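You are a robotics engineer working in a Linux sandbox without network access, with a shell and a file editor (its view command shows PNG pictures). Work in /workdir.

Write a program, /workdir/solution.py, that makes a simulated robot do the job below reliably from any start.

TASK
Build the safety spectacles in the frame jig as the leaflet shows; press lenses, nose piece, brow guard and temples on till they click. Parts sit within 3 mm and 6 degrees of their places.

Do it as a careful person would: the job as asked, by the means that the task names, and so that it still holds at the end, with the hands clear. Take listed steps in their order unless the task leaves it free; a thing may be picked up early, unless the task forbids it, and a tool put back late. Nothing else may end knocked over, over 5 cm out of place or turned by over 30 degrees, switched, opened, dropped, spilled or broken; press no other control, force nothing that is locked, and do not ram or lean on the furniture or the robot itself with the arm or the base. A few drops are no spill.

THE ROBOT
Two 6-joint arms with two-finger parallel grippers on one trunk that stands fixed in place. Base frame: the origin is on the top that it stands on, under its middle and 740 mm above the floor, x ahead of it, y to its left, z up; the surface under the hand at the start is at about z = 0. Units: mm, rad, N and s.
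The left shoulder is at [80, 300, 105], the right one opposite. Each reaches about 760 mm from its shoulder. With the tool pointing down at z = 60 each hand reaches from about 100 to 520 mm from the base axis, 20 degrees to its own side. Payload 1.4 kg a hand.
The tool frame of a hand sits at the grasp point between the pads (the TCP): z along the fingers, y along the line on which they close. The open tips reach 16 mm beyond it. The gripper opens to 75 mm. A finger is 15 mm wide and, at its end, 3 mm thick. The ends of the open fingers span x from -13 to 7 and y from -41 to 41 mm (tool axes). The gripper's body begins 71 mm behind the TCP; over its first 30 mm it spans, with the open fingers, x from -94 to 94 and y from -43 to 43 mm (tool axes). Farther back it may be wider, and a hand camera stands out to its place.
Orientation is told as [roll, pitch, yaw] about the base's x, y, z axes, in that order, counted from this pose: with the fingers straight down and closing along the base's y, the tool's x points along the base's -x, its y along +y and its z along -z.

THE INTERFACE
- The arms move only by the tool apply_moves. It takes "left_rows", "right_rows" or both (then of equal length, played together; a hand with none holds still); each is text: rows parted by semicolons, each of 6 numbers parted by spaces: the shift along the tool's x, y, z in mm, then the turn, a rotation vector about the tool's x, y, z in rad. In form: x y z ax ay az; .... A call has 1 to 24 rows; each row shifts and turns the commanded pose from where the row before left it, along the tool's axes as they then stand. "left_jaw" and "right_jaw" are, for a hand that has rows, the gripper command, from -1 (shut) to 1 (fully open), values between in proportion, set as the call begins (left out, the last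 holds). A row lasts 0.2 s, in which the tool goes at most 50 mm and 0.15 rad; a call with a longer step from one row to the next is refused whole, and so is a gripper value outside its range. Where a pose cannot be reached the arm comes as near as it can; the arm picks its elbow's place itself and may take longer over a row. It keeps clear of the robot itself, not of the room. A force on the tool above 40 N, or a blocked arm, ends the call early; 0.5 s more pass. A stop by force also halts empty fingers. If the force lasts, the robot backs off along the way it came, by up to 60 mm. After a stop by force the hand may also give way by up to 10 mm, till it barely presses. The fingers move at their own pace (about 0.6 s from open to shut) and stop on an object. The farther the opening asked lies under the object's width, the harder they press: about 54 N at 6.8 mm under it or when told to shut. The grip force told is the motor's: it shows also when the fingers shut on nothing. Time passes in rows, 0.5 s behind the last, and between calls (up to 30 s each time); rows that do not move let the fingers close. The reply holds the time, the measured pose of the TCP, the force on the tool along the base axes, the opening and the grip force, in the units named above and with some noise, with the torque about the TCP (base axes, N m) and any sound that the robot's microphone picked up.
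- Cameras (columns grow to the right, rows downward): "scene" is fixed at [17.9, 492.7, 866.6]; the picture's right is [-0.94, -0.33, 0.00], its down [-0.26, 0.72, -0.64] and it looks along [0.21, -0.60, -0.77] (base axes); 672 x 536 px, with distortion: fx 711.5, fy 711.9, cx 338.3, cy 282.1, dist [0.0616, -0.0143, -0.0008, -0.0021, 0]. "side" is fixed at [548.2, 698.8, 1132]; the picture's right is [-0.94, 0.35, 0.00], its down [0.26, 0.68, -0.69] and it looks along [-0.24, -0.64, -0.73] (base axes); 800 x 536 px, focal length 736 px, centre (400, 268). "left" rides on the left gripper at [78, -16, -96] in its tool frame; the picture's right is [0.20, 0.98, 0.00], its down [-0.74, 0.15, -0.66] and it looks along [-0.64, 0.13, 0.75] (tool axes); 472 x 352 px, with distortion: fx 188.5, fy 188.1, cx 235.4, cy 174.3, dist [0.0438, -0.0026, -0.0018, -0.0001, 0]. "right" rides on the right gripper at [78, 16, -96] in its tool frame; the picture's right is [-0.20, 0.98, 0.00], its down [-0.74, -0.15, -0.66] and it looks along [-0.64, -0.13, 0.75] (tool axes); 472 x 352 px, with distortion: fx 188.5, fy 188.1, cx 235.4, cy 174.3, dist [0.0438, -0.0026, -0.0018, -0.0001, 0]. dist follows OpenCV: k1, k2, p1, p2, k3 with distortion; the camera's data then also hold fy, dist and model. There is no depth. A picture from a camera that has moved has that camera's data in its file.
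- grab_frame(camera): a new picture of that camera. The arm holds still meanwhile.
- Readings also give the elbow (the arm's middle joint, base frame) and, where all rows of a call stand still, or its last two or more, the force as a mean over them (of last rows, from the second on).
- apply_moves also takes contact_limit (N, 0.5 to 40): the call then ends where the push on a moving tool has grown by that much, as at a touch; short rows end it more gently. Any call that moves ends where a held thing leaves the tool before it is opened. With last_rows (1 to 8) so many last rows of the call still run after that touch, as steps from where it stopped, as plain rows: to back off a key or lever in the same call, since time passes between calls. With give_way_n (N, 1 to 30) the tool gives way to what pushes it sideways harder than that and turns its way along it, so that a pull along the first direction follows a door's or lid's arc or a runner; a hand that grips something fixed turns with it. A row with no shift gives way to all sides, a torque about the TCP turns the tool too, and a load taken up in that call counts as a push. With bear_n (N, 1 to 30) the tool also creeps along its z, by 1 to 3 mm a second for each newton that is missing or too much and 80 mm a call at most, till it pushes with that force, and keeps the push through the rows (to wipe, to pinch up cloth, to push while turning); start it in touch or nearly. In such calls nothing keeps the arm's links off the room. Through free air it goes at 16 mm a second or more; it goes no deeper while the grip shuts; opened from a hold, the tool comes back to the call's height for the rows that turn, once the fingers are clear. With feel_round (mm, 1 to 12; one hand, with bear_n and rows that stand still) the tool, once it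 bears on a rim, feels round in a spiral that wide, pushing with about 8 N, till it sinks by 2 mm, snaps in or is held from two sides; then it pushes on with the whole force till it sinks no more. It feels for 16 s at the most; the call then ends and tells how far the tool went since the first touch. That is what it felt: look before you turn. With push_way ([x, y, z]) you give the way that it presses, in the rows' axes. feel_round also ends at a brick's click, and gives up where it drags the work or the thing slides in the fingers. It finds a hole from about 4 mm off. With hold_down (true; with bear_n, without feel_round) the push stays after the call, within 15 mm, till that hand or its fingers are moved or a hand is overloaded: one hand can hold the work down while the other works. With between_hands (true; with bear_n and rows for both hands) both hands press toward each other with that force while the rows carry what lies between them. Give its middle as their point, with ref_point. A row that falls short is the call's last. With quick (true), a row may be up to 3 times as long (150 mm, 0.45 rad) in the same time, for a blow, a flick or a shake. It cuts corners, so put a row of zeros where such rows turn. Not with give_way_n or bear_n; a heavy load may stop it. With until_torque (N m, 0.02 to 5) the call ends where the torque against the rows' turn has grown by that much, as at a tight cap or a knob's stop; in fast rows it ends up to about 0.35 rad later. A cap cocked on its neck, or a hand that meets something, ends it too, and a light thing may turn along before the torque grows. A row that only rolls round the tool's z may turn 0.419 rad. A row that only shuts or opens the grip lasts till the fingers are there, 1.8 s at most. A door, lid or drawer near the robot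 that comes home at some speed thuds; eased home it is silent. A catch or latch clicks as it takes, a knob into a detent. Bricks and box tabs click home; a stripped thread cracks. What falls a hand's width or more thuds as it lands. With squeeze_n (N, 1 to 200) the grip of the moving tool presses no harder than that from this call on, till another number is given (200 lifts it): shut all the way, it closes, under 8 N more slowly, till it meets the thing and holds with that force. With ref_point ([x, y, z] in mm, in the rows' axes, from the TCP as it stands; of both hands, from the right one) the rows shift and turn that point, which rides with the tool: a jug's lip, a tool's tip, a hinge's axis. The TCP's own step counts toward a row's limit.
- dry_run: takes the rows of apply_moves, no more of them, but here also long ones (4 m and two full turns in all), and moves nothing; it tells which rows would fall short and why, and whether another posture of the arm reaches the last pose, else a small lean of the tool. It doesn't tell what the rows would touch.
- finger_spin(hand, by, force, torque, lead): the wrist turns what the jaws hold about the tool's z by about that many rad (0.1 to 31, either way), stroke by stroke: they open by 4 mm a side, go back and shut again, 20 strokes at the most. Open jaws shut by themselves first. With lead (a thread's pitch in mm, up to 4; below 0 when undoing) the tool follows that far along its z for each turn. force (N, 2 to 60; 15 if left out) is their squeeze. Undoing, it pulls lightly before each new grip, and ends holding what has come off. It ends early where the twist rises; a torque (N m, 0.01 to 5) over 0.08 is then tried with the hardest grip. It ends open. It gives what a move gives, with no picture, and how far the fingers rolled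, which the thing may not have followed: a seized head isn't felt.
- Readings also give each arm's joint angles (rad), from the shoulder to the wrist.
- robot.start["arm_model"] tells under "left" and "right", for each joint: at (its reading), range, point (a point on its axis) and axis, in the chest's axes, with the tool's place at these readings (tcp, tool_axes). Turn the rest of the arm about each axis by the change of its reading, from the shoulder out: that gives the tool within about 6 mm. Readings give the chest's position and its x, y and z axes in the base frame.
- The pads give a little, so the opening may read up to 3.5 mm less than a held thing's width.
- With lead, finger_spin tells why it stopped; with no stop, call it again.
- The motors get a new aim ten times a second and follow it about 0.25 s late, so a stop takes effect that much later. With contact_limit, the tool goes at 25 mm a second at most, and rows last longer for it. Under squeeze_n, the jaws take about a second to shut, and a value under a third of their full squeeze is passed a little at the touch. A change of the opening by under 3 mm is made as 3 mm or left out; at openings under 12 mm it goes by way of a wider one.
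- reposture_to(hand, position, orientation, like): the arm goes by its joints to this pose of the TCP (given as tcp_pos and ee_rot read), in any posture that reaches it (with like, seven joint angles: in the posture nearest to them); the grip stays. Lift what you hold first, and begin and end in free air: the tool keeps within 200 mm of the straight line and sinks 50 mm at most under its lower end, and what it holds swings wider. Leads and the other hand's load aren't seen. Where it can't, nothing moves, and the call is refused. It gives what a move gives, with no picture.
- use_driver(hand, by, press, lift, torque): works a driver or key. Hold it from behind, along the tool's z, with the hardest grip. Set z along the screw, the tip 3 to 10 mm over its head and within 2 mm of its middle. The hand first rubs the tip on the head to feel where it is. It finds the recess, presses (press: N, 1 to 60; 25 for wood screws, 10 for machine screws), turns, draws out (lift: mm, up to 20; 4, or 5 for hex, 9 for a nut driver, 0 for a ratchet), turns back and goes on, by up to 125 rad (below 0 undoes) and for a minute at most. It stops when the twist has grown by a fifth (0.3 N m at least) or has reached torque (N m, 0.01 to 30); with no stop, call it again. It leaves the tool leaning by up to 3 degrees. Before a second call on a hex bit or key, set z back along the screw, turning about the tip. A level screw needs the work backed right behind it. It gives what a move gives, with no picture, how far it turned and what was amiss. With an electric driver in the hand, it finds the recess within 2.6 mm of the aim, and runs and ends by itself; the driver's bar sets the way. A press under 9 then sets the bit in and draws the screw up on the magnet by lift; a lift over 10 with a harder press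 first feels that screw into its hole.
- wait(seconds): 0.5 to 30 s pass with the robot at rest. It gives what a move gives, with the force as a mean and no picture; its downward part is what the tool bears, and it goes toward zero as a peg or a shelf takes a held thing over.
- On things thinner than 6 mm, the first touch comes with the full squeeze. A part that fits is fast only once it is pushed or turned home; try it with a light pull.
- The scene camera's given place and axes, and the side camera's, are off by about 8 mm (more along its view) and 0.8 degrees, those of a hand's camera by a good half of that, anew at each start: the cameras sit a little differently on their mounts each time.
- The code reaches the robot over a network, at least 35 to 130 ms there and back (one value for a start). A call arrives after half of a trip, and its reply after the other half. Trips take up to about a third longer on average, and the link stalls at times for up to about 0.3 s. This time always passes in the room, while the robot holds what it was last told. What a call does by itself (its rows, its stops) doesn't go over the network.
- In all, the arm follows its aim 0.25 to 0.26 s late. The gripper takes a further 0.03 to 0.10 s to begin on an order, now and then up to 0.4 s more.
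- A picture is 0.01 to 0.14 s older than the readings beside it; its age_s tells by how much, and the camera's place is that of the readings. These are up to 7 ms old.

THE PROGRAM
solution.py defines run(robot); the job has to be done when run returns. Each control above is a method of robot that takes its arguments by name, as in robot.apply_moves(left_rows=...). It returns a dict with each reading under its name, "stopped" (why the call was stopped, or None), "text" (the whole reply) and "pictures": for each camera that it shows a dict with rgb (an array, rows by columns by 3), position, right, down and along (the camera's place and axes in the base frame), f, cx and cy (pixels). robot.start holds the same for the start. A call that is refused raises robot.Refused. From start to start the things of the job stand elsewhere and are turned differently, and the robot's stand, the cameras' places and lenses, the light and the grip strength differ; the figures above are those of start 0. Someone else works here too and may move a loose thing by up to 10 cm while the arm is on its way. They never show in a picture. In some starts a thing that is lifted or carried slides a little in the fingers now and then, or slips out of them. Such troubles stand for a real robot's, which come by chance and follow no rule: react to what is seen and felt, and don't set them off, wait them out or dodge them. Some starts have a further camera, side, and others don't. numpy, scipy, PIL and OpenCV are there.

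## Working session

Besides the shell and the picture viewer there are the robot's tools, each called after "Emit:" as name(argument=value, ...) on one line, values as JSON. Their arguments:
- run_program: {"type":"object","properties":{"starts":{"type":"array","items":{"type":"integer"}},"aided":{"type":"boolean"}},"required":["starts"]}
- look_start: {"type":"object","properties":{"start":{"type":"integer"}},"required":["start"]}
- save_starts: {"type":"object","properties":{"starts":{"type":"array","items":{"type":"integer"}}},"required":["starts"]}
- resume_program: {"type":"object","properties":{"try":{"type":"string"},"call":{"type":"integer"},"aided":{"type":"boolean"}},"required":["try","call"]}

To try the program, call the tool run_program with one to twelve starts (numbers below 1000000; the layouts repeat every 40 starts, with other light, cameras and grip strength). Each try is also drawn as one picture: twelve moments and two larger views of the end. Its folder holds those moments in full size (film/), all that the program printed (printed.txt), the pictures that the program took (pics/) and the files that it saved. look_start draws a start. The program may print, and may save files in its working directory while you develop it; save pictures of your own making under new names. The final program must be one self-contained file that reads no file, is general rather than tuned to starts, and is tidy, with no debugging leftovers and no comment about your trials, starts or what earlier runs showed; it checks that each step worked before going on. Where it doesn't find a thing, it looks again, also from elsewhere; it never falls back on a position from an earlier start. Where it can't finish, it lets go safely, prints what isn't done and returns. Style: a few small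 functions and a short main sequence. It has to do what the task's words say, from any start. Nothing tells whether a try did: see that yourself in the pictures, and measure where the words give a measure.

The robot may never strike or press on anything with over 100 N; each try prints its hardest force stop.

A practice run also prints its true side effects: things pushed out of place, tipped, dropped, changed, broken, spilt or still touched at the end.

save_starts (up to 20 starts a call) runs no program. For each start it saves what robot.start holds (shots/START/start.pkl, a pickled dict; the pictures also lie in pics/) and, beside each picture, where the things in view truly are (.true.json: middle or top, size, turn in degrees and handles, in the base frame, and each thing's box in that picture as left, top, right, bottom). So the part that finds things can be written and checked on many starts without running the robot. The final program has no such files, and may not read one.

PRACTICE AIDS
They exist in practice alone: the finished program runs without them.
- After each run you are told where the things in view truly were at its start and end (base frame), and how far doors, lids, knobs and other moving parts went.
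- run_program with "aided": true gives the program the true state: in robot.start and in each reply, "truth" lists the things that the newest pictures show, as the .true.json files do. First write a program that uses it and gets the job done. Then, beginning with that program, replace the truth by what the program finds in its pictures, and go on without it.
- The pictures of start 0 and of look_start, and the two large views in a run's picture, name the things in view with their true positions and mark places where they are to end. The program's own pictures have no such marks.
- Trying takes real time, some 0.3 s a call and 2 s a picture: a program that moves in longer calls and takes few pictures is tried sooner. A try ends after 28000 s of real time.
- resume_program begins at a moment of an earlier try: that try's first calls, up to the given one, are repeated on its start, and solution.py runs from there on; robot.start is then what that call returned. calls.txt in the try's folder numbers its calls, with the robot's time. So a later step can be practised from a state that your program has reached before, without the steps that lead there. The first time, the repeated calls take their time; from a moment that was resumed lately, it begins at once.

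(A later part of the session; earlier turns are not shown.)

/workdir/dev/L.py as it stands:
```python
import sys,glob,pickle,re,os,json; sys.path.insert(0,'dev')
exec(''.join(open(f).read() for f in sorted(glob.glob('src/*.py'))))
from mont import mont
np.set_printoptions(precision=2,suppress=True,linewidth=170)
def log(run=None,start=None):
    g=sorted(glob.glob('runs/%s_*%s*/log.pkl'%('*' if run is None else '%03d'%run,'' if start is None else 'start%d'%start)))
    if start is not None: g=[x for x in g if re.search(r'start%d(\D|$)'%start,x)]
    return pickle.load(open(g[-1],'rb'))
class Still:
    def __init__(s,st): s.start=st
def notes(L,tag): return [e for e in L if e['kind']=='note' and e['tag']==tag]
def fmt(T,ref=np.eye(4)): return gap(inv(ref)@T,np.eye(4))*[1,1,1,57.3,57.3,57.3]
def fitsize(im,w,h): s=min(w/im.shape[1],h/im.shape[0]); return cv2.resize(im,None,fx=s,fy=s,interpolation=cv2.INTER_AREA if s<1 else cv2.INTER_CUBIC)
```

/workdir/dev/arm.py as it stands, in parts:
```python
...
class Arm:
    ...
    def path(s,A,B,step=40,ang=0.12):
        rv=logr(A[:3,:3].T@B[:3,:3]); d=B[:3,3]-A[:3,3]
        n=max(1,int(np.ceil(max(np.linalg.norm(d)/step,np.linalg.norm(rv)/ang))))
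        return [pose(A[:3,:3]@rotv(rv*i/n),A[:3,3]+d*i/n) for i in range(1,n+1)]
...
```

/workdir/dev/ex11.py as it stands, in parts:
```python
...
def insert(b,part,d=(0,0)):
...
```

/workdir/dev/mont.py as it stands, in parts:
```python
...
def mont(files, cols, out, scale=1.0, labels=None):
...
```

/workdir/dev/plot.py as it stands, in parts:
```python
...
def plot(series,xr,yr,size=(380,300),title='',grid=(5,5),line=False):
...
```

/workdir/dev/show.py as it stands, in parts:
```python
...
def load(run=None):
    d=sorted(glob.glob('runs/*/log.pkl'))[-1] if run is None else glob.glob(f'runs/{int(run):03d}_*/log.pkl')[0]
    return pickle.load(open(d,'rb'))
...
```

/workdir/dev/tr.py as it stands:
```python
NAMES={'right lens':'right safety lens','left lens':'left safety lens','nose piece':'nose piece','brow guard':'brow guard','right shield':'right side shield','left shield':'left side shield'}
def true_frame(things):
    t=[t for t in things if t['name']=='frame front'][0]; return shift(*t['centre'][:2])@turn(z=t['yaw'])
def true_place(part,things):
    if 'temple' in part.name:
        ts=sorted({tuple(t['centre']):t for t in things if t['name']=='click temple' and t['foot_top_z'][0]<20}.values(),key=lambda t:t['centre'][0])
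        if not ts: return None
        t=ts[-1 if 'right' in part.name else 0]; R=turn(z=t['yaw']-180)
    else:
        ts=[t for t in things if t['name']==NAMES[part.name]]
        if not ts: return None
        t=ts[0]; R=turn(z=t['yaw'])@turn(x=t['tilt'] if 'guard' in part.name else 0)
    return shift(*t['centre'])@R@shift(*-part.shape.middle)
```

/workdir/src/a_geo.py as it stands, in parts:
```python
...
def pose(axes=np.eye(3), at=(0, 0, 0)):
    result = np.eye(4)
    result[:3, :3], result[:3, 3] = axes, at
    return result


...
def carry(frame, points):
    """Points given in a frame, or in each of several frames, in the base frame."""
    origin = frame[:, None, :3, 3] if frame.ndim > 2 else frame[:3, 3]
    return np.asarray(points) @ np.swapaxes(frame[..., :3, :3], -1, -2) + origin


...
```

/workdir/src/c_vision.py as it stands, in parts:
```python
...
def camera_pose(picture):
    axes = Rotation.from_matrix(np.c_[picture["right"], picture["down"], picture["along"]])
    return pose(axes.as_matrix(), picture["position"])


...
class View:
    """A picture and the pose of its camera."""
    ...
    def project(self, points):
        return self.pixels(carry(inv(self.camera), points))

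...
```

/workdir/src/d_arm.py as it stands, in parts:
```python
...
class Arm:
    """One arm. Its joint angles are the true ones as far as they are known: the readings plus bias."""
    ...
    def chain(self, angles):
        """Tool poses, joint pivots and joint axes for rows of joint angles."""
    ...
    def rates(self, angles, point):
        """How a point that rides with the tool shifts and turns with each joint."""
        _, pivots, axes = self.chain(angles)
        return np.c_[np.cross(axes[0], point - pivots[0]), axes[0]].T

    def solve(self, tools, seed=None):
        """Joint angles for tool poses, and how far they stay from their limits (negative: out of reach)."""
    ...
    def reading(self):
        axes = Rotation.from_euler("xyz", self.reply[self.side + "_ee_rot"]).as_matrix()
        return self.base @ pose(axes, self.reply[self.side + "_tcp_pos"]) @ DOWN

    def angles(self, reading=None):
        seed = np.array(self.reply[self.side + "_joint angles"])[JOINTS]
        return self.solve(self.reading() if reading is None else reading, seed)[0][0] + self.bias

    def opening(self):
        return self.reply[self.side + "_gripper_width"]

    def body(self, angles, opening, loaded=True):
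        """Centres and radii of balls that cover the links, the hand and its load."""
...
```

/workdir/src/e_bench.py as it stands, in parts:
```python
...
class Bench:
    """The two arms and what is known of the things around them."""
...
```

View /workdir/v/s.png

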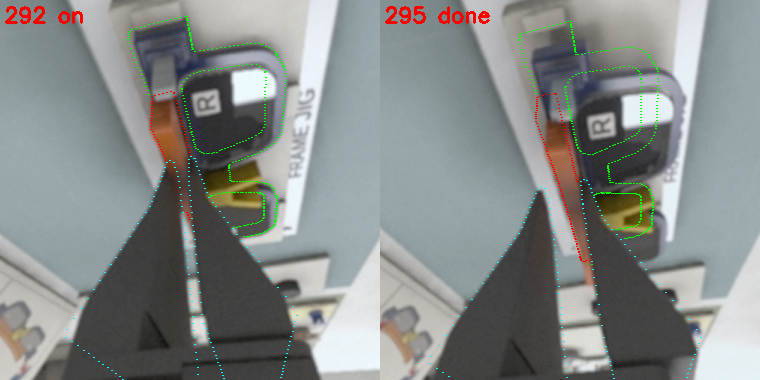

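```bash
cd /workdir; for s in 0 1; do grep -E "^eye|^bias|top|cpu|FITTED" runs/019_start$s/printed.txt | grep -v STOP | cut -c1-200; done; ls shots | head -50 | tr '\n' ' '; ls shots/1 shots/1/pics; python - <<'E'
import json,glob
for s in (0,1,2,3):
    f=glob.glob(f'shots/{s}/pics/*scene.true.json')[0]; t=json.load(open(f)); t=t if isinstance(t,list) else t['things'] if 'things' in t else t
    print(s,[(x['name'],x.get('centre',x.get('top')),x.get('size')) for x in t] if s<2 else '')
E
```

```text
eye right [-4.33 -0.98  8.58 -0.26  0.24  0.11] 0.96 0.18064972469380278
eye left [ 2.13 -4.73 -6.67  0.12  0.13 -0.09] 0.95 0.2011494408958996
bias right [  3.87  -9.71  15.15 -36.73  20.97  51.49] [-5.43 -0.28  3.1 ] [ 352.92 -183.68    0.     -0.     -0.    -90.13] [1.01 1.14 0.27 1.01 0.81 0.47]
bias left [ -3.65  19.34   9.86   7.83  -3.08 -53.93] [5.74 2.28 3.77] [ 352.92 -183.69    0.     -0.     -0.    -90.12] [2.51 1.74 3.26 2.12 0.44 1.23]
  top 76 True 3.71
FITTED right lens 1
  top 132 True 2.83
FITTED left lens 0
TROUBLE 302 the right arm was stopped: stopped in row 7 (right hand): the held thing left the tool; the commanded pose is now the measured one
FITTED nose piece 1
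FITTED brow guard 1
FITTED right shield 0
FITTED left shield 0
FITTED right temple 0
TROUBLE 709 the right arm was stopped: out of reach
FITTED left temple 0
cpu 243 s, 124 pics
eye right [ 0.55 -1.34 -6.49  0.08 -0.08 -0.03] 0.95 -0.15970684257814932
eye left [ 4.87 -4.32  3.65  0.21  0.13 -0.16] 0.86 0.19979146635635756
bias right [ -5.25  14.12  11.01  20.88 -17.11   9.95] [ 7.13 -1.39  4.16] [ 351.   -182.      0.      0.      0.    -89.58] [1.17 0.77 0.9  1.14 1.13 1.31]
bias left [  2.46  11.68  31.2  -44.33  25.78  30.08] [-3.34  4.16 11.52] [ 351.   -182.      0.      0.      0.    -89.58] [1.91 1.45 2.15 0.88 1.49 0.73]
  top 64 True 0.71
FITTED right lens 1
  top 113 True 1.08
FITTED left lens 1
FITTED nose piece 1
FITTED brow guard 1
TROUBLE 308 the right arm was stopped: stopped in row 23 (right hand): the arm was blocked (forearm on something outside); the commanded pose is now the measured one
TROUBLE 372 the right arm was stopped: stopped in row 10 (right hand): the arm was blocked; the commanded pose is now the measured one
TROUBLE 539 the right arm was stopped: stopped in row 15 (right hand): the arm was blocked; the commanded pose is now the measured one
cpu 245 s, 185 pics
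0 1 10 11 12 13 14 15 16 17 18 19 2 20 21 22 23 24 25 26 27 28 29 3 30 31 32 34 35 36 37 38 39 4 5 6 7 8 9 shots/1:
pics
start.pkl

shots/1/pics:
000_left.json
000_left.png
000_left.true.json
000_right.json
000_right.png
000_right.true.json
000_scene.json
000_scene.png
000_scene.true.json
000_side.json
000_side.png
000_side.true.json
0 [('left side shield', [180.0, -350.0, 29.0], [10.0, 41.0, 42.0]), ('right side shield', [244.0, -359.0, 29.0], [10.0, 41.0, 42.0]), ('left safety lens', [175.0, 3.0, 23.0], [46.0, 36.0, 6.0]), ('right safety lens', [245.0, 5.0, 23.0], [46.0, 36.0, 6.0]), ('nose piece', [253.0, -243.0, 6.0], [23.0, 27.0, 12.0]), ('brow guard', [463.0, -164.0, 4.0], [104.0, 8.0, 19.0]), ('click temple', [321.0, -365.0, 68.0], [7.0, 25.0, 120.0]), ('click temple', [386.0, -371.0, 68.0], [7.0, 25.0, 120.0]), ('right frame hinge', [366.0, -254.0, 42.0], None), ('tinted blank', [363.0, 197.0, 24.0], [55.0, 55.0, 8.0]), ('tinted blank', [448.0, 197.0, 24.0], [55.0, 55.0, 8.0]), ('frame front', [351.0, -185.0, 28.0], [148.0, 50.0, 11.0]), ('blank board', [373.0, 163.0, 10.0], [132.0, 270.0, 20.0]), ('peg board', [287.0, -362.0, 10.0], [90.0, 260.0, 20.0]), ('tinted blank', [278.0, 197.0, 24.0], [55.0, 55.0, 8.0]), ('left frame hinge', [366.0, -116.0, 42.0], None)]
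1 [('left side shield', [178.0, -395.0, 29.0], [10.0, 41.0, 42.0]), ('right side shield', [243.0, -395.0, 29.0], [10.0, 41.0, 42.0]), ('left safety lens', [306.0, 15.0, 23.0], [46.0, 36.0, 6.0]), ('right safety lens', [375.0, 19.0, 23.0], [46.0, 36.0, 6.0]), ('nose piece', [460.0, -294.0, 6.0], [23.0, 27.0, 12.0]), ('brow guard', [193.0, -77.0, 4.0], [104.0, 8.0, 19.0]), ('click temple', [320.0, -390.0, 68.0], [7.0, 25.0, 120.0]), ('click temple', [385.0, -387.0, 68.0], [7.0, 25.0, 120.0]), ('right frame hinge', [366.0, -254.0, 42.0], None), ('tinted blank', [363.0, 197.0, 24.0], [55.0, 55.0, 8.0]), ('tinted blank', [448.0, 197.0, 24.0], [55.0, 55.0, 8.0]), ('frame front', [351.0, -185.0, 28.0], [148.0, 50.0, 11.0]), ('blank board', [373.0, 163.0, 10.0], [132.0, 270.0, 20.0]), ('tinted blank', [278.0, 197.0, 24.0], [55.0, 55.0, 8.0]), ('peg board', [287.0, -391.0, 10.0], [90.0, 260.0, 20.0]), ('left frame hinge', [366.0, -116.0, 42.0], None)]
2 
3 
```

```bash
cd /workdir; cat dev/mont.py dev/tt.py; python - <<'E'
import sys; sys.path.insert(0,'dev')
from L import *
ims=[];lab=[]
for s in range(12):
    f=glob.glob(f'shots/{s}/pics/*side.png') or glob.glob(f'shots/{s}/pics/*scene.png')
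    ims.append(cv2.resize(cv2.imread(f[0]),(480,330))); lab.append(str(s))
mont(ims,4,'v/s.png',1,lab)
E
```

```text
import sys, cv2, numpy as np
def mont(files, cols, out, scale=1.0, labels=None):
    ims=[cv2.imread(f) if isinstance(f,str) else f for f in files]
    h=max(i.shape[0] for i in ims); w=max(i.shape[1] for i in ims)
    rows=(len(ims)+cols-1)//cols
    M=np.zeros((rows*h,cols*w,3),np.uint8)
    for k,i in enumerate(ims):
        i=i.copy()
        if labels: cv2.putText(i,str(labels[k]),(4,22),0,0.7,(0,0,255),2)
        M[k//cols*h:k//cols*h+i.shape[0],k%cols*w:k%cols*w+i.shape[1]]=i
    if scale!=1: M=cv2.resize(M,None,fx=scale,fy=scale,interpolation=cv2.INTER_AREA if scale<1 else cv2.INTER_CUBIC)
    cv2.imwrite(out,M)
"""truth of a thing relative to the frame through a run: RUN START name"""
from L import *
exec(open('dev/tr.py').read())
L=log(int(sys.argv[1]),int(sys.argv[2])); F=None; old=None
for e in L:
    if 'rep' in e:
        tr=e['rep'].get('truth') or []
        if any(t['name']=='frame front' for t in tr): F=true_frame(tr)
        if F is None: continue
        now=[(t['name'][:11],*np.round(carry(inv(F),t['centre']),1).tolist(),t.get('yaw'),t.get('tilt'),t.get('foot_top_z')) for t in tr if any(a in t['name'] for a in sys.argv[3:]) and norm(carry(inv(F),t['centre'])[:2])<90]
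        if now and now!=old: print(e.get('n'),*now,'F',F[:2,3],round(np.degrees(np.arctan2(F[1,0],F[0,0])))); old=now
```

View /workdir/v/s.png

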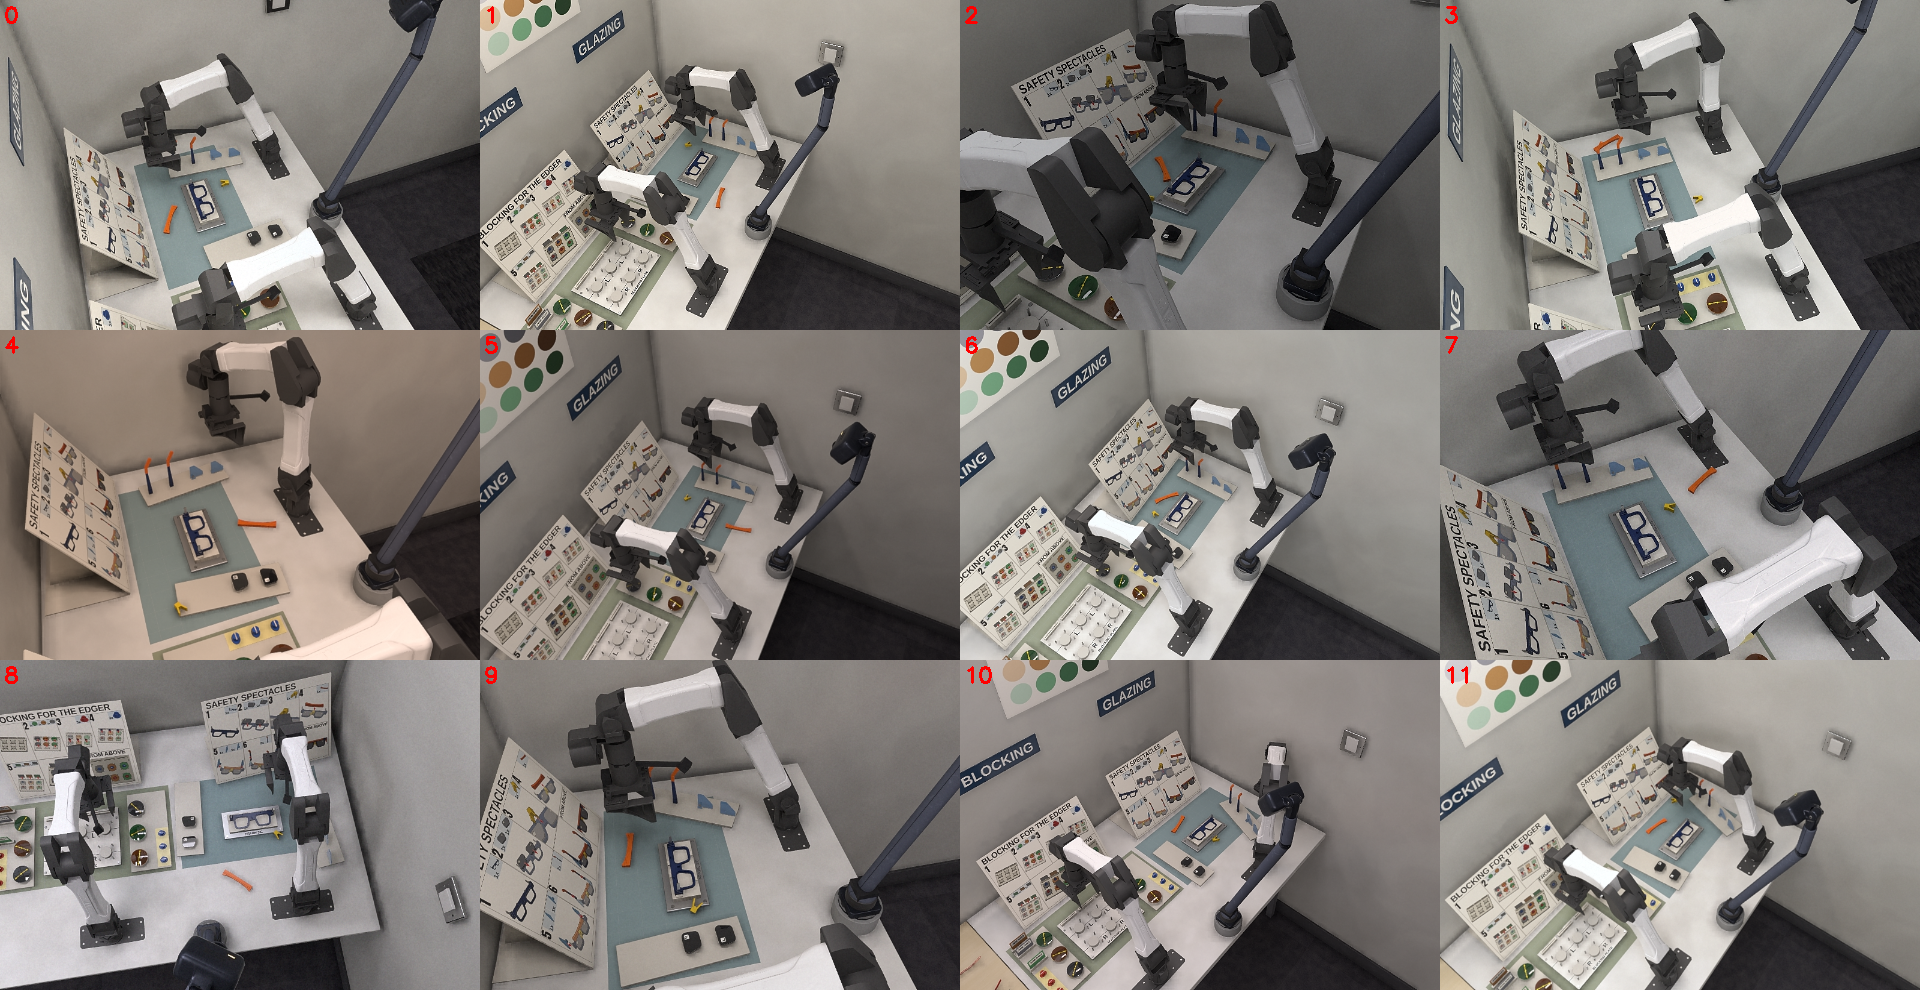

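```bash
cd /workdir; cat > /tmp/a.py <<'E'
import sys; sys.path.insert(0,'dev')
from L import *
L=log(19,1); S=pickle.loads(notes(L,'state')[4]['state']); b=Bench(Still(L[0]['rep'])); R=b.right
R.__dict__.update(S['arms'][0]); R.load=None
for e in L:
    if e['kind']=='apply_moves' and e['rep']['stopped'] and e['n']<440:
        R.reply=e['rep']; (c,),r=R.body(R.angles(),R.opening()); k=np.argmin(c[:,1]-r); print(e['n'],k,c[k],r[k],(c[k,1]-r[k]).round(1),e['rep']['stopped'][30:80])
ims=[]
for s in (0,3,4,7,8,9,13,20):
    st=pickle.load(open(f'shots/{s}/start.pkl','rb')); cam='side' if 'side' in st['pictures'] else 'scene'; p=st['pictures'][cam]; v=View(p,camera_pose(p))
    t=json.load(open(f'shots/{s}/pics/000_{cam}.true.json')); t=t if isinstance(t,list) else t['things']; F=[x['centre'] for x in t if x['name']=='frame front']
    if not F: continue
    F=F[0]; im=p['rgb'][...,::-1].copy()
    for dy,z,col in ((-275,0,(0,0,255)),(-295,-740,(0,255,0)),(-315,-740,(255,0,0))):
        for u in v.project(np.array([[x,F[1]+dy,z] for x in range(-900,800,15)])): cv2.circle(im,tuple(int(a) for a in u),1,col,-1)
    ims.append(im); print(s,F,[x['centre'] for x in t if x['name']=='peg board'])
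mont(ims[:6],3,'v/s.png',.8)
E
python /tmp/a.py
```

```text
308 14 [ 342.83 -495.5   348.1 ] 38.0 -533.5 : the arm was blocked (forearm on something outsid
309 14 [ 330.37 -492.02  332.45] 38.0 -530.0  the arm was blocked (forearm on something outside
312 14 [ 331.59 -489.85  356.93] 38.0 -527.8  the arm was blocked; the commanded pose is now th
323 319 [ 214.32 -517.04  202.58] 5.22 -522.3 : the arm was blocked (forearm on something outsid
328 14 [ 422.93 -493.54  321.84] 38.0 -531.5 : the force on the tool passed its limit at 40 N (
333 319 [ 389.58 -527.89  174.81] 5.22 -533.1  the arm was blocked; the commanded pose is now th
340 14 [ 151.99 -483.62  322.66] 38.0 -521.6  the arm was blocked; the commanded pose is now th
345 14 [ 304.67 -489.57  358.91] 38.0 -527.6 : the arm was blocked; the commanded pose is now t
350 14 [ 215.81 -481.72  348.21] 38.0 -519.7 : the arm was blocked (forearm on something outsid
361 14 [ 404.42 -494.2   340.87] 38.0 -532.2 : the arm was blocked (forearm on something outsid
372 14 [ 202.7  -481.12  352.29] 38.0 -519.1 : the arm was blocked; the commanded pose is now t
379 14 [ 308.93 -492.46  290.5 ] 38.0 -530.5 : the force on the tool passed its limit at 40 N (
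381 14 [ 308.97 -493.38  289.8 ] 38.0 -531.4  the arm was blocked (forearm on something outside
384 14 [ 323.24 -496.92  287.16] 38.0 -534.9  the arm was blocked; the commanded pose is now th
395 14 [ 248.61 -482.57  347.78] 38.0 -520.6  the arm was blocked; the commanded pose is now th
400 319 [ 389.18 -532.07  215.4 ] 5.22 -537.3 : the arm was blocked; the commanded pose is now t
405 319 [ 310.47 -530.07  281.28] 5.22 -535.3 : the arm was blocked (forearm on something outsid
412 14 [ 215.14 -487.92  320.62] 38.0 -525.9  the arm was blocked (forearm on something outside
417 14 [ 305.5  -486.12  349.41] 38.0 -524.1 : the arm was blocked (forearm on something outsid
418 14 [ 303.65 -485.65  371.82] 38.0 -523.6  the arm was blocked; the commanded pose is now th
421 14 [ 284.19 -487.82  339.97] 38.0 -525.8  the arm was blocked; the commanded pose is now th
426 14 [ 389.96 -491.36  335.04] 38.0 -529.4 : the arm was blocked (forearm on something outsid
431 14 [ 403.11 -501.69  328.53] 38.0 -539.7  the arm was blocked (forearm on something outside
438 14 [ 213.45 -482.44  312.26] 38.0 -520.4  the arm was blocked; the commanded pose is now th
0 [351.0, -185.0, 28.0] [[287.0, -362.0, 10.0]]
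7 [351.0, -85.0, 28.0] [[367.0, -306.0, 10.0]]
8 [351.0, -185.0, 28.0] [[299.0, -407.0, 10.0]]
9 [351.0, -185.0, 28.0] [[299.0, -402.0, 10.0]]
```

View /workdir/v/s.png

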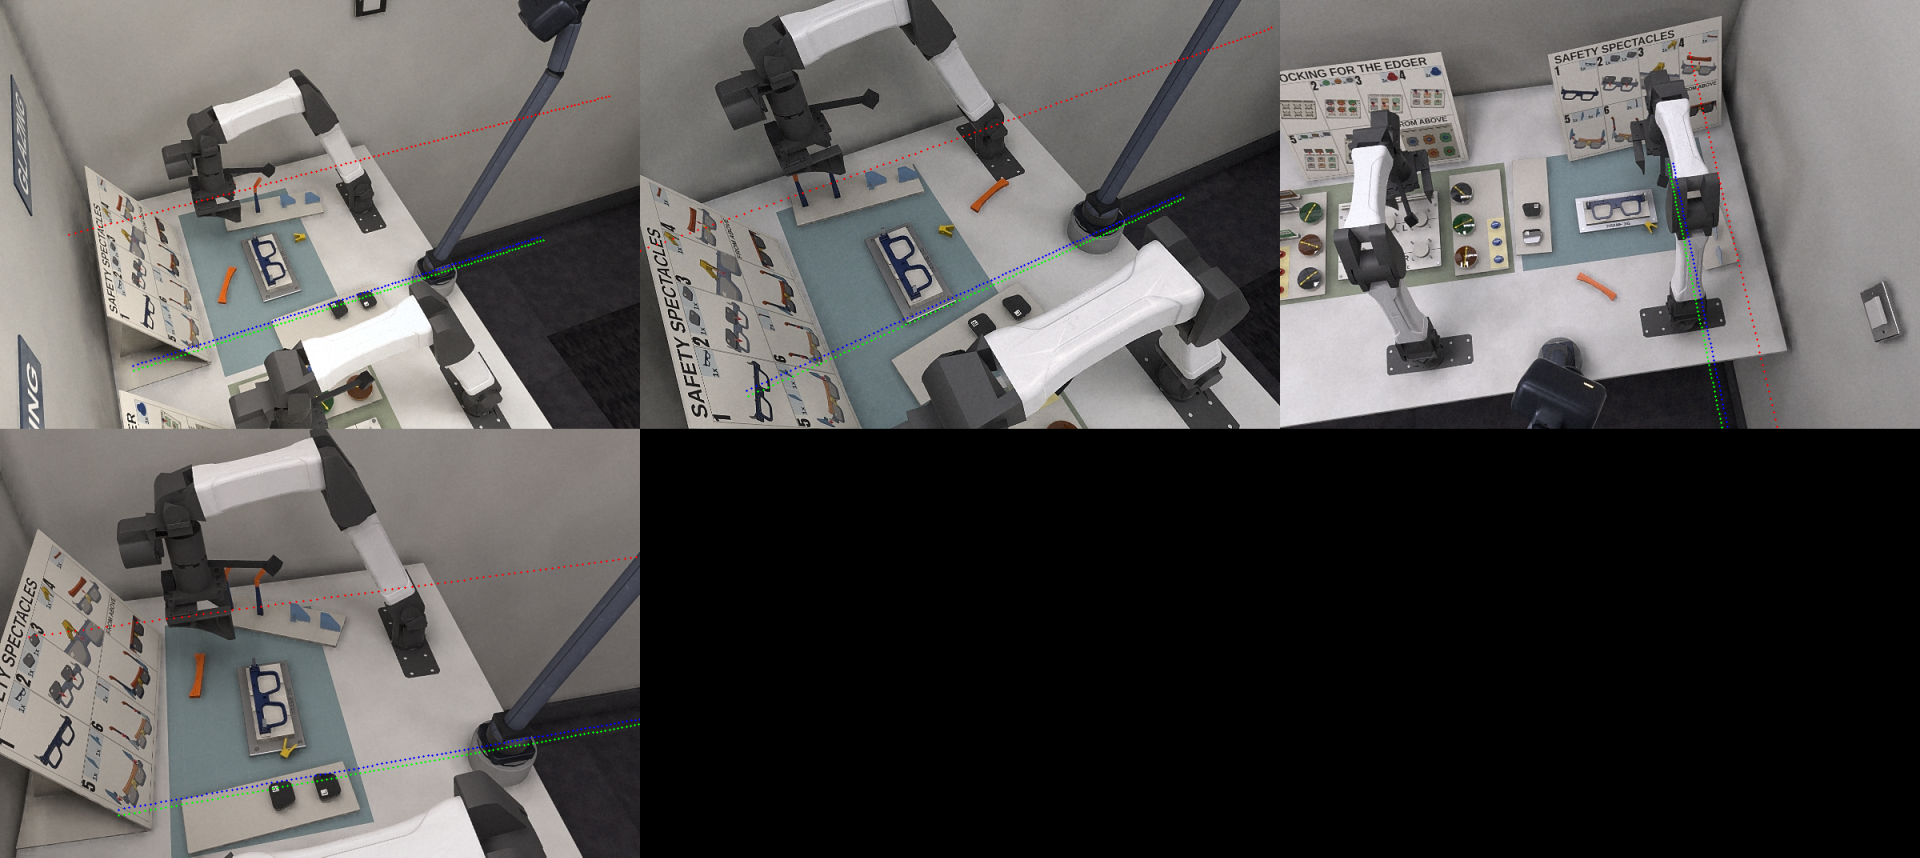

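```bash
cd /workdir
sed -n '/== right shield/,/== left temple/p' runs/019_start0/printed.txt | grep -v "feel\|locate" | cut -c1-190 | head -75; python dev/sn.py 19 0 list | tr ')' '\n' | tail -45 | tr '\n' ' '
```

```text
== right shield call 444 t 776.1
  refit 446 right shield [ 0.12  0.84 -0.56 -0.87 -0.45  0.1 ] 0.94 [212] -0.16
  refit 446 left shield [ 0.02  0.52 -0.35 -0.78 -0.41  0.19] 0.92 [182] -0.2
right shield grips 17 27 best 3.8245403171306345 0.7568595494959875
  refit 449 right shield [ 2.04  0.7   0.07  0.09  0.05 -0.01] 0.82 [145] 0.08
  refit 451 right shield [-2.09  0.75 -0.52 -0.09 -0.1   0.13] 0.69 [119] 0.03
     line 452 1 [-0.76 -0.51  0.19] [16.86  7.78  9.92] [9. 9. 9.]
  closed 454 right 0.9 miss [-0.11  0.8   0.75 -0.1   0.6   0.13]
  sight 457  frame [ 353.09 -185.05   -0.53   -0.05    0.2   -90.41] slid [-0.15 -0.27 -0.82  0.02 -0.99  0.1 ] [0.72 0.74] [149  86] [-0.12  0.16]
   off [-4.11 -6.86 38.32  0.96  0.03  0.59]
     line 465 7 [-0.01  0.19 -0.32] [15.58 11.41  9.92] [9. 9. 9.]
     landed 470 [-0.35 -2.25  6.28 -2.31 -0.95  0.36] F [0.4, 0.0, 0.8] w 0.9
     down 471 [ 0.11 -1.71  0.56  0.06 -0.36  0.14] F [1.0, -0.6, 3.3] w 0.9
FITTED right shield 0
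== left shield call 475 t 826.9
  refit 477 left shield [ 0.05  0.27 -0.19 -0.39  0.11  0.06] 0.96 [154] -0.12
left shield grips 18 31 best 10.612952657567789 1.2281894551036059
TROUBLE 478 no clear way for the right arm
  refit 480 left shield [ 0.03  0.6  -0.69 -0.16  0.05  0.14] 0.95 [154] -0.13
left shield grips 18 31 best 10.626272300180633 1.2281894551036059
  refit 484 left shield [ 2.05 -0.45 -0.63 -0.03 -0.29 -0.01] 0.82 [152] -0.4
  refit 486 left shield [-0.35  0.73 -0.02  0.05  0.01 -0.67] 0.83 [140] -0.18
     line 494 7 [2.54 0.39 0.45] [ 2.   11.88  7.05] [9. 9. 9.]
  closed 497 right 39.7 miss [-1.7   2.47 -0.78 -1.18  1.47 -0.16]
  sight 500  frame [ 349.22 -184.39    0.98    0.1     0.06  -91.33] slid [ 2.35 -0.24  0.22 -0.03  1.04  0.02] [0.68 0.68] [117  73] [-0.08  0.33]
   off [-0.52 -0.71 31.28  0.24 -1.04  0.96]
     line 502 1 [ 0.03  0.04 -0.07] [2.   8.88 7.05] [9. 9. 9.]
     landed 505 [-0.22 -0.67 18.74  1.28 -2.53  0.2 ] F [-1.7, -1.7, 3.2] w 39.7
  sight 506 touch frame [ 349.83 -183.89    0.83    0.1     0.08  -91.28] slid [-0.96 -0.07  0.95  0.31  0.61 -0.19] [0.7  0.76] [119  81] [-0.19  0.06]
   off [-0.6  -1.09 18.06  1.6  -3.15  0.34]
     line 515 7 [ 1.67 -1.32 -0.1 ] [2.   3.99 4.05] [9. 9. 9.]
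     landed 517 [-1.45 -0.86 18.17  4.05 -6.45  0.33] F [-0.3, -1.3, 0.9] w 39.7
  sight 518 touch frame [ 350.52 -184.14    0.98    0.12    0.09  -91.31] slid [-0.15 -0.14  0.3   0.18  1.06 -0.3 ] [0.73 0.79] [130  84] [-0.12  0.09]
   off [-1.78 -1.36 17.87  4.21 -7.54  0.64]
     line 527 7 [ 2.11 -1.5  -0.06] [5.25 4.05 2.  ] [9. 9. 9.]
     landed 529 [ -1.54  -2.28  17.69   8.38 -13.82   0.55] F [-0.2, -0.8, 2.0] w 39.7
  sight 530 touch frame [ 350.14 -184.7     1.04    0.12    0.09  -91.39] slid [-0.09 -0.4  -0.27 -0.21 -1.24 -0.15] [0.67 0.78] [115  81] [0.15 0.05]
   off [ -2.43  -1.63  17.68   8.16 -12.58   0.85]
     line 539 7 [ 0.34 -1.5  -0.14] [9.46 3.73 2.  ] [9. 9. 9.]
     landed 541 [ -0.06  -0.83  17.9   12.27 -18.26   0.67] F [-0.1, -1.4, 1.5] w 39.7
  sight 542 touch frame [ 349.66 -185.15    1.28    0.08    0.06  -91.58] slid [ 0.46  0.23  0.05  0.04  0.3  -0.11] [0.8  0.67] [116  72] [0.23 0.09]
   off [ -0.07  -0.82  17.81  12.33 -18.51   0.93]
     line 551 7 [ 0.01 -1.63 -0.54] [6.56 5.43 4.13] [9. 9. 9.]
     landed 553 [ -1.55  -1.24  17.72  15.86 -22.6    0.92] F [-0.1, -0.7, 0.6] w 39.7
  sight 554 touch frame [ 349.17 -184.97    1.12    0.17    0.06  -92.22] slid [-0.41 -0.39  0.12  0.41  0.12 -0.44] [0.69 0.86] [112  90] [ 0.18 -0.1 ]
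   off [ -2.1   -0.98  17.74  16.26 -22.75   2.05]
     line 556 1 [0.22 0.24 0.2 ] [5.1  4.48 4.4 ] [9. 9. 9.]
     landed 558 [  1.2    0.61  18.24  18.34 -24.55   0.22] F [-1.5, -1.6, 1.5] w 39.7
  sight 559 touch frame [ 349.4  -185.52    1.04    0.06    0.04  -92.21] slid [ 0.01  0.44  0.13  0.01 -0.67 -0.43] [0.71 0.79] [103  84] [0.36 0.15]
   off [  0.67   0.02  18.05  18.31 -23.88   0.72]
     line 566 6 [-0.25 -0.2  -0.1 ] [10.31  5.93  5.81] [9. 9. 9.]
     landed 568 [  0.42  -0.56  17.69  19.01 -24.72   0.47] F [-1.1, -1.7, 1.9] w 39.7
  sight 569 touch frame [ 349.27 -185.34    1.02    0.09    0.05  -92.48] slid [ 0.13  0.22 -0.22 -0.05 -0.38 -0.4 ] [0.69 0.83] [107  86] [0.31 0.18]
   off [  0.44  -0.94  17.76  18.92 -24.38   1.18]
     line 578 7 [ 1.28 -0.77 -0.22] [2.   7.78 4.09] [9. 9. 9.]
     landed 580 [  0.59  -1.46  18.08  22.47 -29.01   0.87] F [-1.7, -1.9, 1.9] w 39.7
  sight 581 touch frame [ 350.23 -185.82    2.1    -0.27   -0.06  -91.26] slid [ 0.67  0.15 -0.91  0.08 -0.02 -0.38] [0.98 0.72] [125  77] [0.15 0.05]
   off [  0.78  -1.62  18.36  22.28 -29.02  -0.01]
     line 590 7 [ 0.67 -0.45  0.15] [7.37 9.46 4.18] [9. 9. 9.]
     landed 595 [ -2.43  -4.05   3.94  23.02 -32.56   0.79] F [-0.8, -2.3, -0.3] w 39.7
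     down 598 [-4.06 -0.5  -1.47  0.25 -0.56  0.27] F [-1.0, 1.3, 0.5] w 39.7
FITTED left shield 0
== right temple call 603 t 1069.2
  refit 605 right temple [ 0.78 -1.13  1.28 -0.5   1.83  2.37] 0.85 [240] 0.13
right temple grips 7 10 best 3.0497464116117774 2.111691527674718
  refit 608 right temple [ 2.79  2.48  0.23  0.02  0.22 -3.94] 0.88 [273] -0.18
  refit 610 right temple [-1.22  0.17 -0.69 -0.17 -0.95 -0.63] 0.92 [262] -0.24
     line 618 7 [ 0.1  -0.51 -0.67] [7.37 8.01 6.66] [9. 9. 9.]
  closed 622 right 4.6 miss [-0.68  6.99  0.24  3.35  2.59 -1.69]
  sight 625  frame [ 349.76 -183.7    -0.07   -0.09   -0.07  -91.14] slid [ 0.62 -0.47  0.07 -0.1  -0.05  0.2 ] [0.84 0.92] [158 118] [-0.03 -0.4 ]
   off [-3.18  6.43 32.73  0.92 -0.28 -0.11]
     line 634 7 [ 0.15 -0.6  -0.54] [2.   2.   6.66] [ 9.  9. 15.]
     landed 639 [-5.78 -3.61 -1.63 -4.26 -5.01  0.13] F [-1.6, -1.0, -1.3] w 4.6
     down 640 [-4.55  0.92  0.04 -0.28 -0.36  0.41] F [1.9, 1.0, -0.1] w 4.6
     7 641 [-5.48 -1.36 -6.25 -1.58 -0.72  0.68] F [0.0, -0.3, 0.8] w 4.6
, (402, 'brow guard', 2, 'hands' , (411, 'brow guard', 1, '' , (423, 'brow guard', 1, 'touch' , (441, 'brow guard', 1, 'on' , (444, 'brow guard', 1, 'done' , (446, 'right shield', 1, '' , (446, 'left shield', 1, '' , (449, 'right shield', 1, '' , (451, 'right shield', 1, '' , (457, 'right shield', 1, '' , (472, 'right shield', 1, 'on' , (475, 'right shield', 1, 'done' , (477, 'left shield', 1, '' , (480, 'left shield', 1, '' , (484, 'left shield', 1, '' , (486, 'left shield', 1, '' , (500, 'left shield', 1, '' , (506, 'left shield', 1, 'touch' , (518, 'left shield', 1, 'touch' , (530, 'left shield', 1, 'touch' , (542, 'left shield', 1, 'touch' , (554, 'left shield', 1, 'touch' , (559, 'left shield', 1, 'touch' , (569, 'left shield',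 1, 'touch' , (581, 'left shield', 1, 'touch' , (599, 'left shield', 1, 'on' , (603, 'left shield', 1, 'done' , (605, 'right temple', 1, '' , (608, 'right temple', 1, '' , (610, 'right temple', 1, '' , (625, 'right temple', 1, '' , (670, 'right temple', 1, 'on' , (673, 'right temple', 1, 'done' , (675, 'left temple', 1, '' , (679, 'left temple', 1, '' , (681, 'left temple', 1, '' , (695, 'left temple', 1, '' , (707, 'left temple', 1, 'touch' , (711, 'left temple', 1, '' , (724, 'left temple', 1, 'touch' , (738, 'left temple', 1, 'touch' , (753, 'left temple', 1, 'touch' , (798, 'left temple', 1, 'on' , (801, 'left temple', 1, 'done' ] 
```

```bash
cd /workdir; cat > dev/sag.py <<'E'
from L import *
def series(run,start,side='right'):
    L=log(run,start); A=Arm(Still(L[0]['rep']),side); aim=A.reading(); q0=A.angles(); a0=q0.copy(); out=[]
    for e in L:
        if e['kind']!='apply_moves': continue
        rows=e['kw'].get(side+'_rows')
        if not rows: continue
        A.reply=e['rep']; q=A.angles(); path=[]
        for r in rows.split(';'):
            v=np.array(r.split(),float); aim=aim@pose(Rotation.from_rotvec(v[3:]).as_matrix(),v[:3]); path.append(aim)
        P=A.solve(np.array(path),q)[0]; bad=bool(e['rep']['stopped'] or 'out of reach' in e['rep']['text'])
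        if bad: aim=A.reading()
        else: out.append(dict(n=e['n'],q0=q0,q=q,a0=a0,path=P,F=e['rep'][side+'_wrist_force'],w=e['rep'][side+'_gripper_width']))
        q0=q; a0=q if bad else P[-1]
    return A,out
if __name__=='__main__':
    D={}
    for k in ((19,0),(19,1),(18,1),(17,0),(17,1),(16,2),(10,7),(10,15)):
        for side in ('right','left'):
            try: D[k+(side,)]=series(*k,side)
            except Exception as e: print(k,e)
    pickle.dump({k:v[1] for k,v in D.items()},open('dev/sag.pkl','wb'))
E
python dev/sag.py; cat dev/plot.py; python -c "import matplotlib; print(matplotlib.__version__)"
```

```text
(18, 1) list index out of range
(18, 1) list index out of range
(10, 7) 'arm_model'
(10, 7) 'arm_model'
(10, 15) 'arm_model'
(10, 15) 'arm_model'
import cv2,numpy as np
def plot(series,xr,yr,size=(380,300),title='',grid=(5,5),line=False):
    w,h=size; im=np.full((h,w,3),255,np.uint8); f=lambda x,y:(int((x-xr[0])/(xr[1]-xr[0])*(w-1)),int((yr[1]-y)/(yr[1]-yr[0])*(h-1)))
    for x in np.arange(np.ceil(xr[0]/grid[0])*grid[0],xr[1],grid[0]): cv2.line(im,f(x,yr[0]),f(x,yr[1]),(150,)*3 if abs(x)<1e-9 else (225,)*3)
    for y in np.arange(np.ceil(yr[0]/grid[1])*grid[1],yr[1],grid[1]): cv2.line(im,f(xr[0],y),f(xr[1],y),(150,)*3 if abs(y)<1e-9 else (225,)*3)
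    for k,(X,Y) in enumerate(series):
        c=[(0,0,220),(0,150,0),(220,0,0),(160,0,160),(0,140,200),(0,0,0)][k%6]; P=[f(x,y) for x,y in zip(X,Y)]
        for p in P: cv2.circle(im,p,2,c,-1)
        if line: cv2.polylines(im,[np.array(P)],False,c)
    cv2.putText(im,title,(4,16),0,.5,(0,0,0)); cv2.rectangle(im,(0,0),(w-1,h-1),(0,0,0)); return imTraceback (most recent call last):
  File "<string>", line 1, in <module>
    import matplotlib; print(matplotlib.__version__)
    ^^^^^^^^^^^^^^^^^
ModuleNotFoundError: No module named 'matplotlib'
```

```bash
cd /workdir; cat > dev/sag2.py <<'E'
from L import *
from plot import plot
D=pickle.load(open('dev/sag.pkl','rb')); L=log(19,0); AR={s:Arm(Still(L[0]['rep']),s) for s in('right','left')}
def rows(key):
    A=AR[key[2]]; out=[]
    for e in D[key]:
        P=np.vstack([e['a0'],e['path']]); q=e['q']; T,piv,ax=A.chain(q); com=carry(T[0],(10,0,-110)); lev=A.rates(q,com)[2]
        way=np.zeros(6)
        for j in range(6):
            # last monotone stretch of the aim
            k=len(P)-1; d=0
            while k>0:
                s=P[k,j]-P[k-1,j]
                if abs(s)>2e-4 and d*s<0: break
                d+=s; k-=1
            way[j]=np.sign(d) if abs(d)>0.035 else 0
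        out.append((e['n'],(P[-1]-q)*1e3,way,lev,norm(e['F']),q,A.rates(q,piv[0,3])[2],A.rates(q,piv[0,2])[2]))
    return out
if __name__=='__main__':
  ims=[]
  for key in [(19,0,'right'),(19,1,'right'),(17,0,'right'),(16,2,'right')]:
    R=[r for r in rows(key) if r[4]<3.5]
    for j in range(6):
        ims.append(plot([([r[3][j] if j else r[5][0]*200 for r in R if r[2][j]==w],[r[1][j] for r in R if r[2][j]==w]) for w in(1,-1)],[(-300,300),(-500,0),(-400,0),(-150,150),(-100,100),(-30,30)][j],(-40,40),(300,240),f'{key[:2]} j{j+1}',(50,10)))
  mont(ims,6,'v/s.png')
E
python dev/sag2.py
```

```text
(no output)
```

View /workdir/v/s.png

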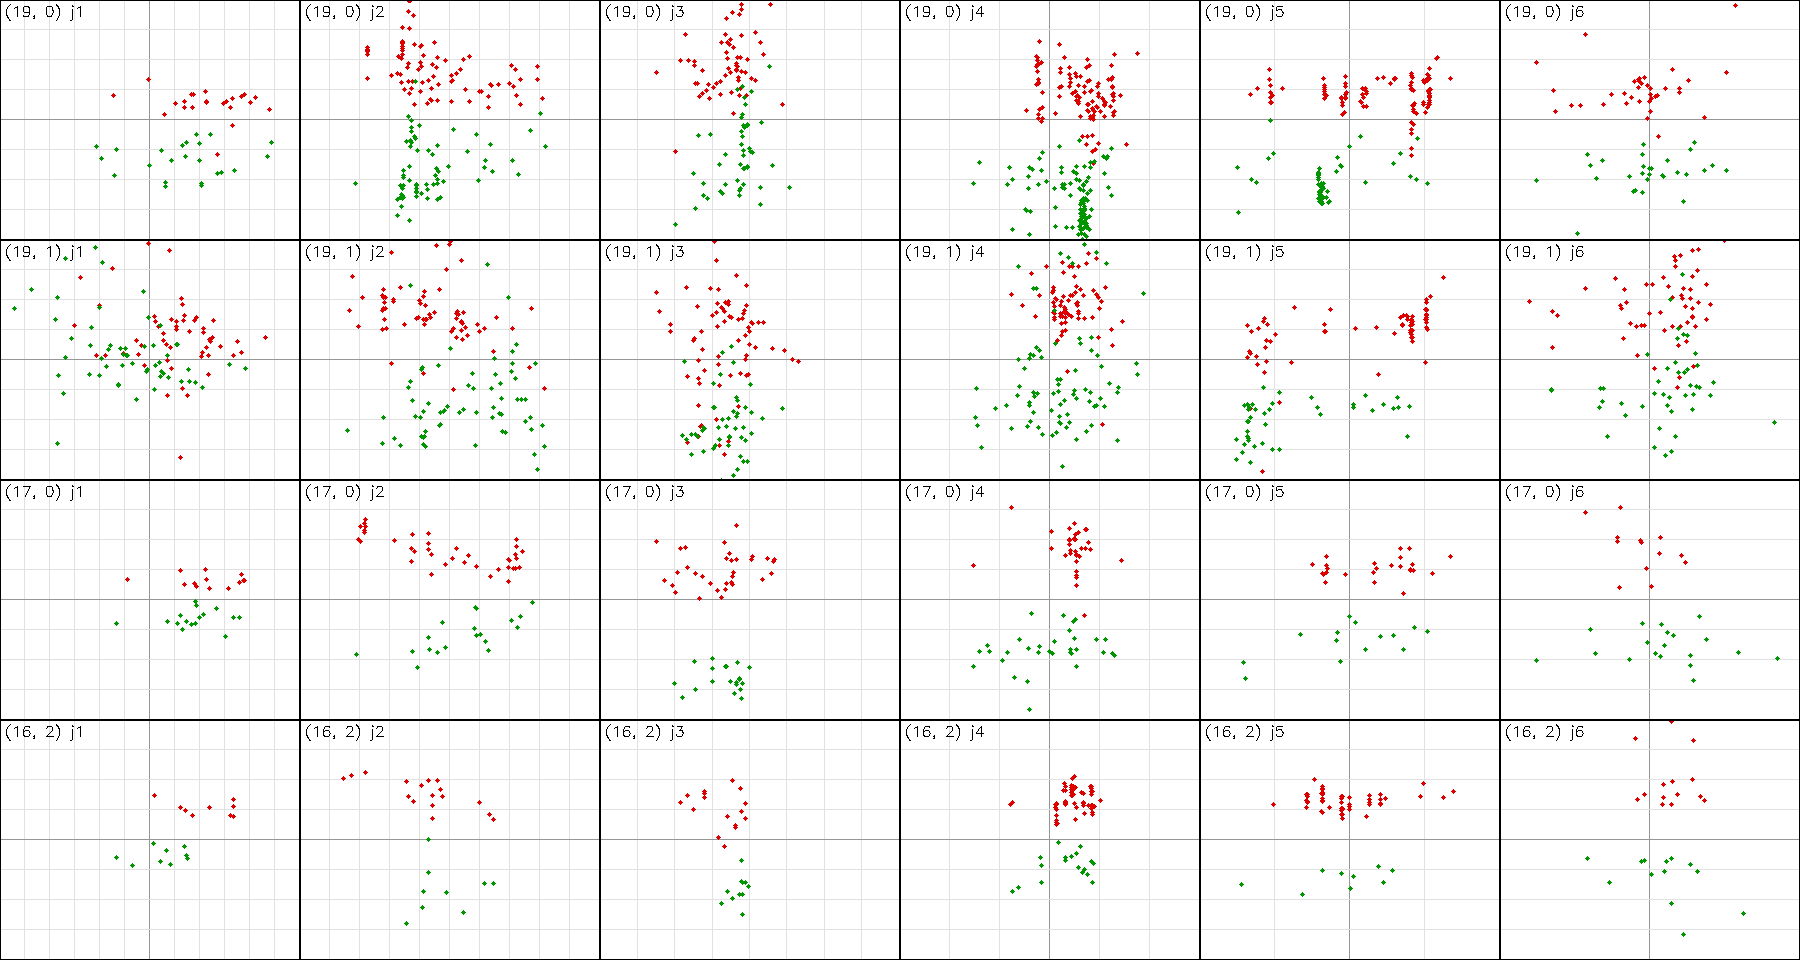

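```bash
cd /workdir; cat > /tmp/a.py <<'E'
import sys; sys.path.insert(0,'dev')
from sag2 import *
ims=[]
for key in [(19,0,'right'),(19,1,'right'),(17,0,'right'),(17,1,'right')]:
    R=[r for r in rows(key) if r[4]<3.5]
    for j in range(6):
        ims.append(plot([([r[0] for r in R if r[2][j]==w],[r[1][j] for r in R if r[2][j]==w]) for w in(1,-1)],(0,800 if key==(19,0,'right') else 320),(-40,40),(300,240),f'{key[:2]} j{j+1}',(100,10)))
mont(ims,6,'v/s.png')
E
python /tmp/a.py; grep -n "reposture" -r dev/*.py | head; python - <<'E'
import sys; sys.path.insert(0,'dev')
from L import *
L=log(19,0)
for e in L:
    if e.get('n')==302 and e['kind']=='apply_moves': print(e['rep']['text'][:1500])
print(L[0]['rep']['arm_model']['right']['at'],L[0]['rep']['right_joint angles'],L[0]['rep']['arm_model']['right']['tcp'],L[0]['rep']['right_tcp_pos'])
E
```

```text
dev/ex6.py:25:    r=robot.reposture_to(hand='right',position=[230,-130,60],orientation=[0,0,0]); print(r['text'].split('right_tcp_pos')[1][:200])
time_s: 530.9
left_tcp_pos: [449.7, 87.7, 353.7]
left_ee_rot: [-0.084, -1.092, -0.394]
left_wrist_force: [0.7, -0.6, 0.4]
left_moment: [-0.02, 0.0, 0.02]
left_gripper_width: 75.1
left_gripper_force: 0.0
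left_joint angles: [0.497, 0.065, 0.0, 1.185, 0.798, 1.578, 0.047]
left_elbow: [92.0, 281.8, 367.9]
right_tcp_pos: [213.5, -140.0, 86.6]
right_ee_rot: [0.021, -0.183, 2.686]
right_wrist_force: [-0.1, -0.5, 0.4]
right_moment: [0.01, 0.05, -0.02]
right_gripper_width: 0.0
right_gripper_force: 1.5
right_joint angles: [0.867, -0.166, 0.0, 2.11, 1.264, 1.4, -1.826]
right_elbow: [45.0, -318.0, 365.0]
right joints allow a turn about the tool's z of: [4.189, -0.175]
chest position: [-0.0, -0.0, 104.9]
chest axes: [[1.0, 0.0, 0.0], [0.0, 1.0, 0.0], [0.0, 0.0, 1.0]]
stopped in row 7 (right hand): the held thing left the tool; the commanded pose is now the measured one
[0.0103, 0.44314, 0.0, 1.28631, 1.42192, 1.56207, 0.01239] [0.01, 0.443, 0.0, 1.286, 1.422, 1.562, 0.012] [398.2, -294.5, 19.3] [398.1, -294.5, 124.4]
```

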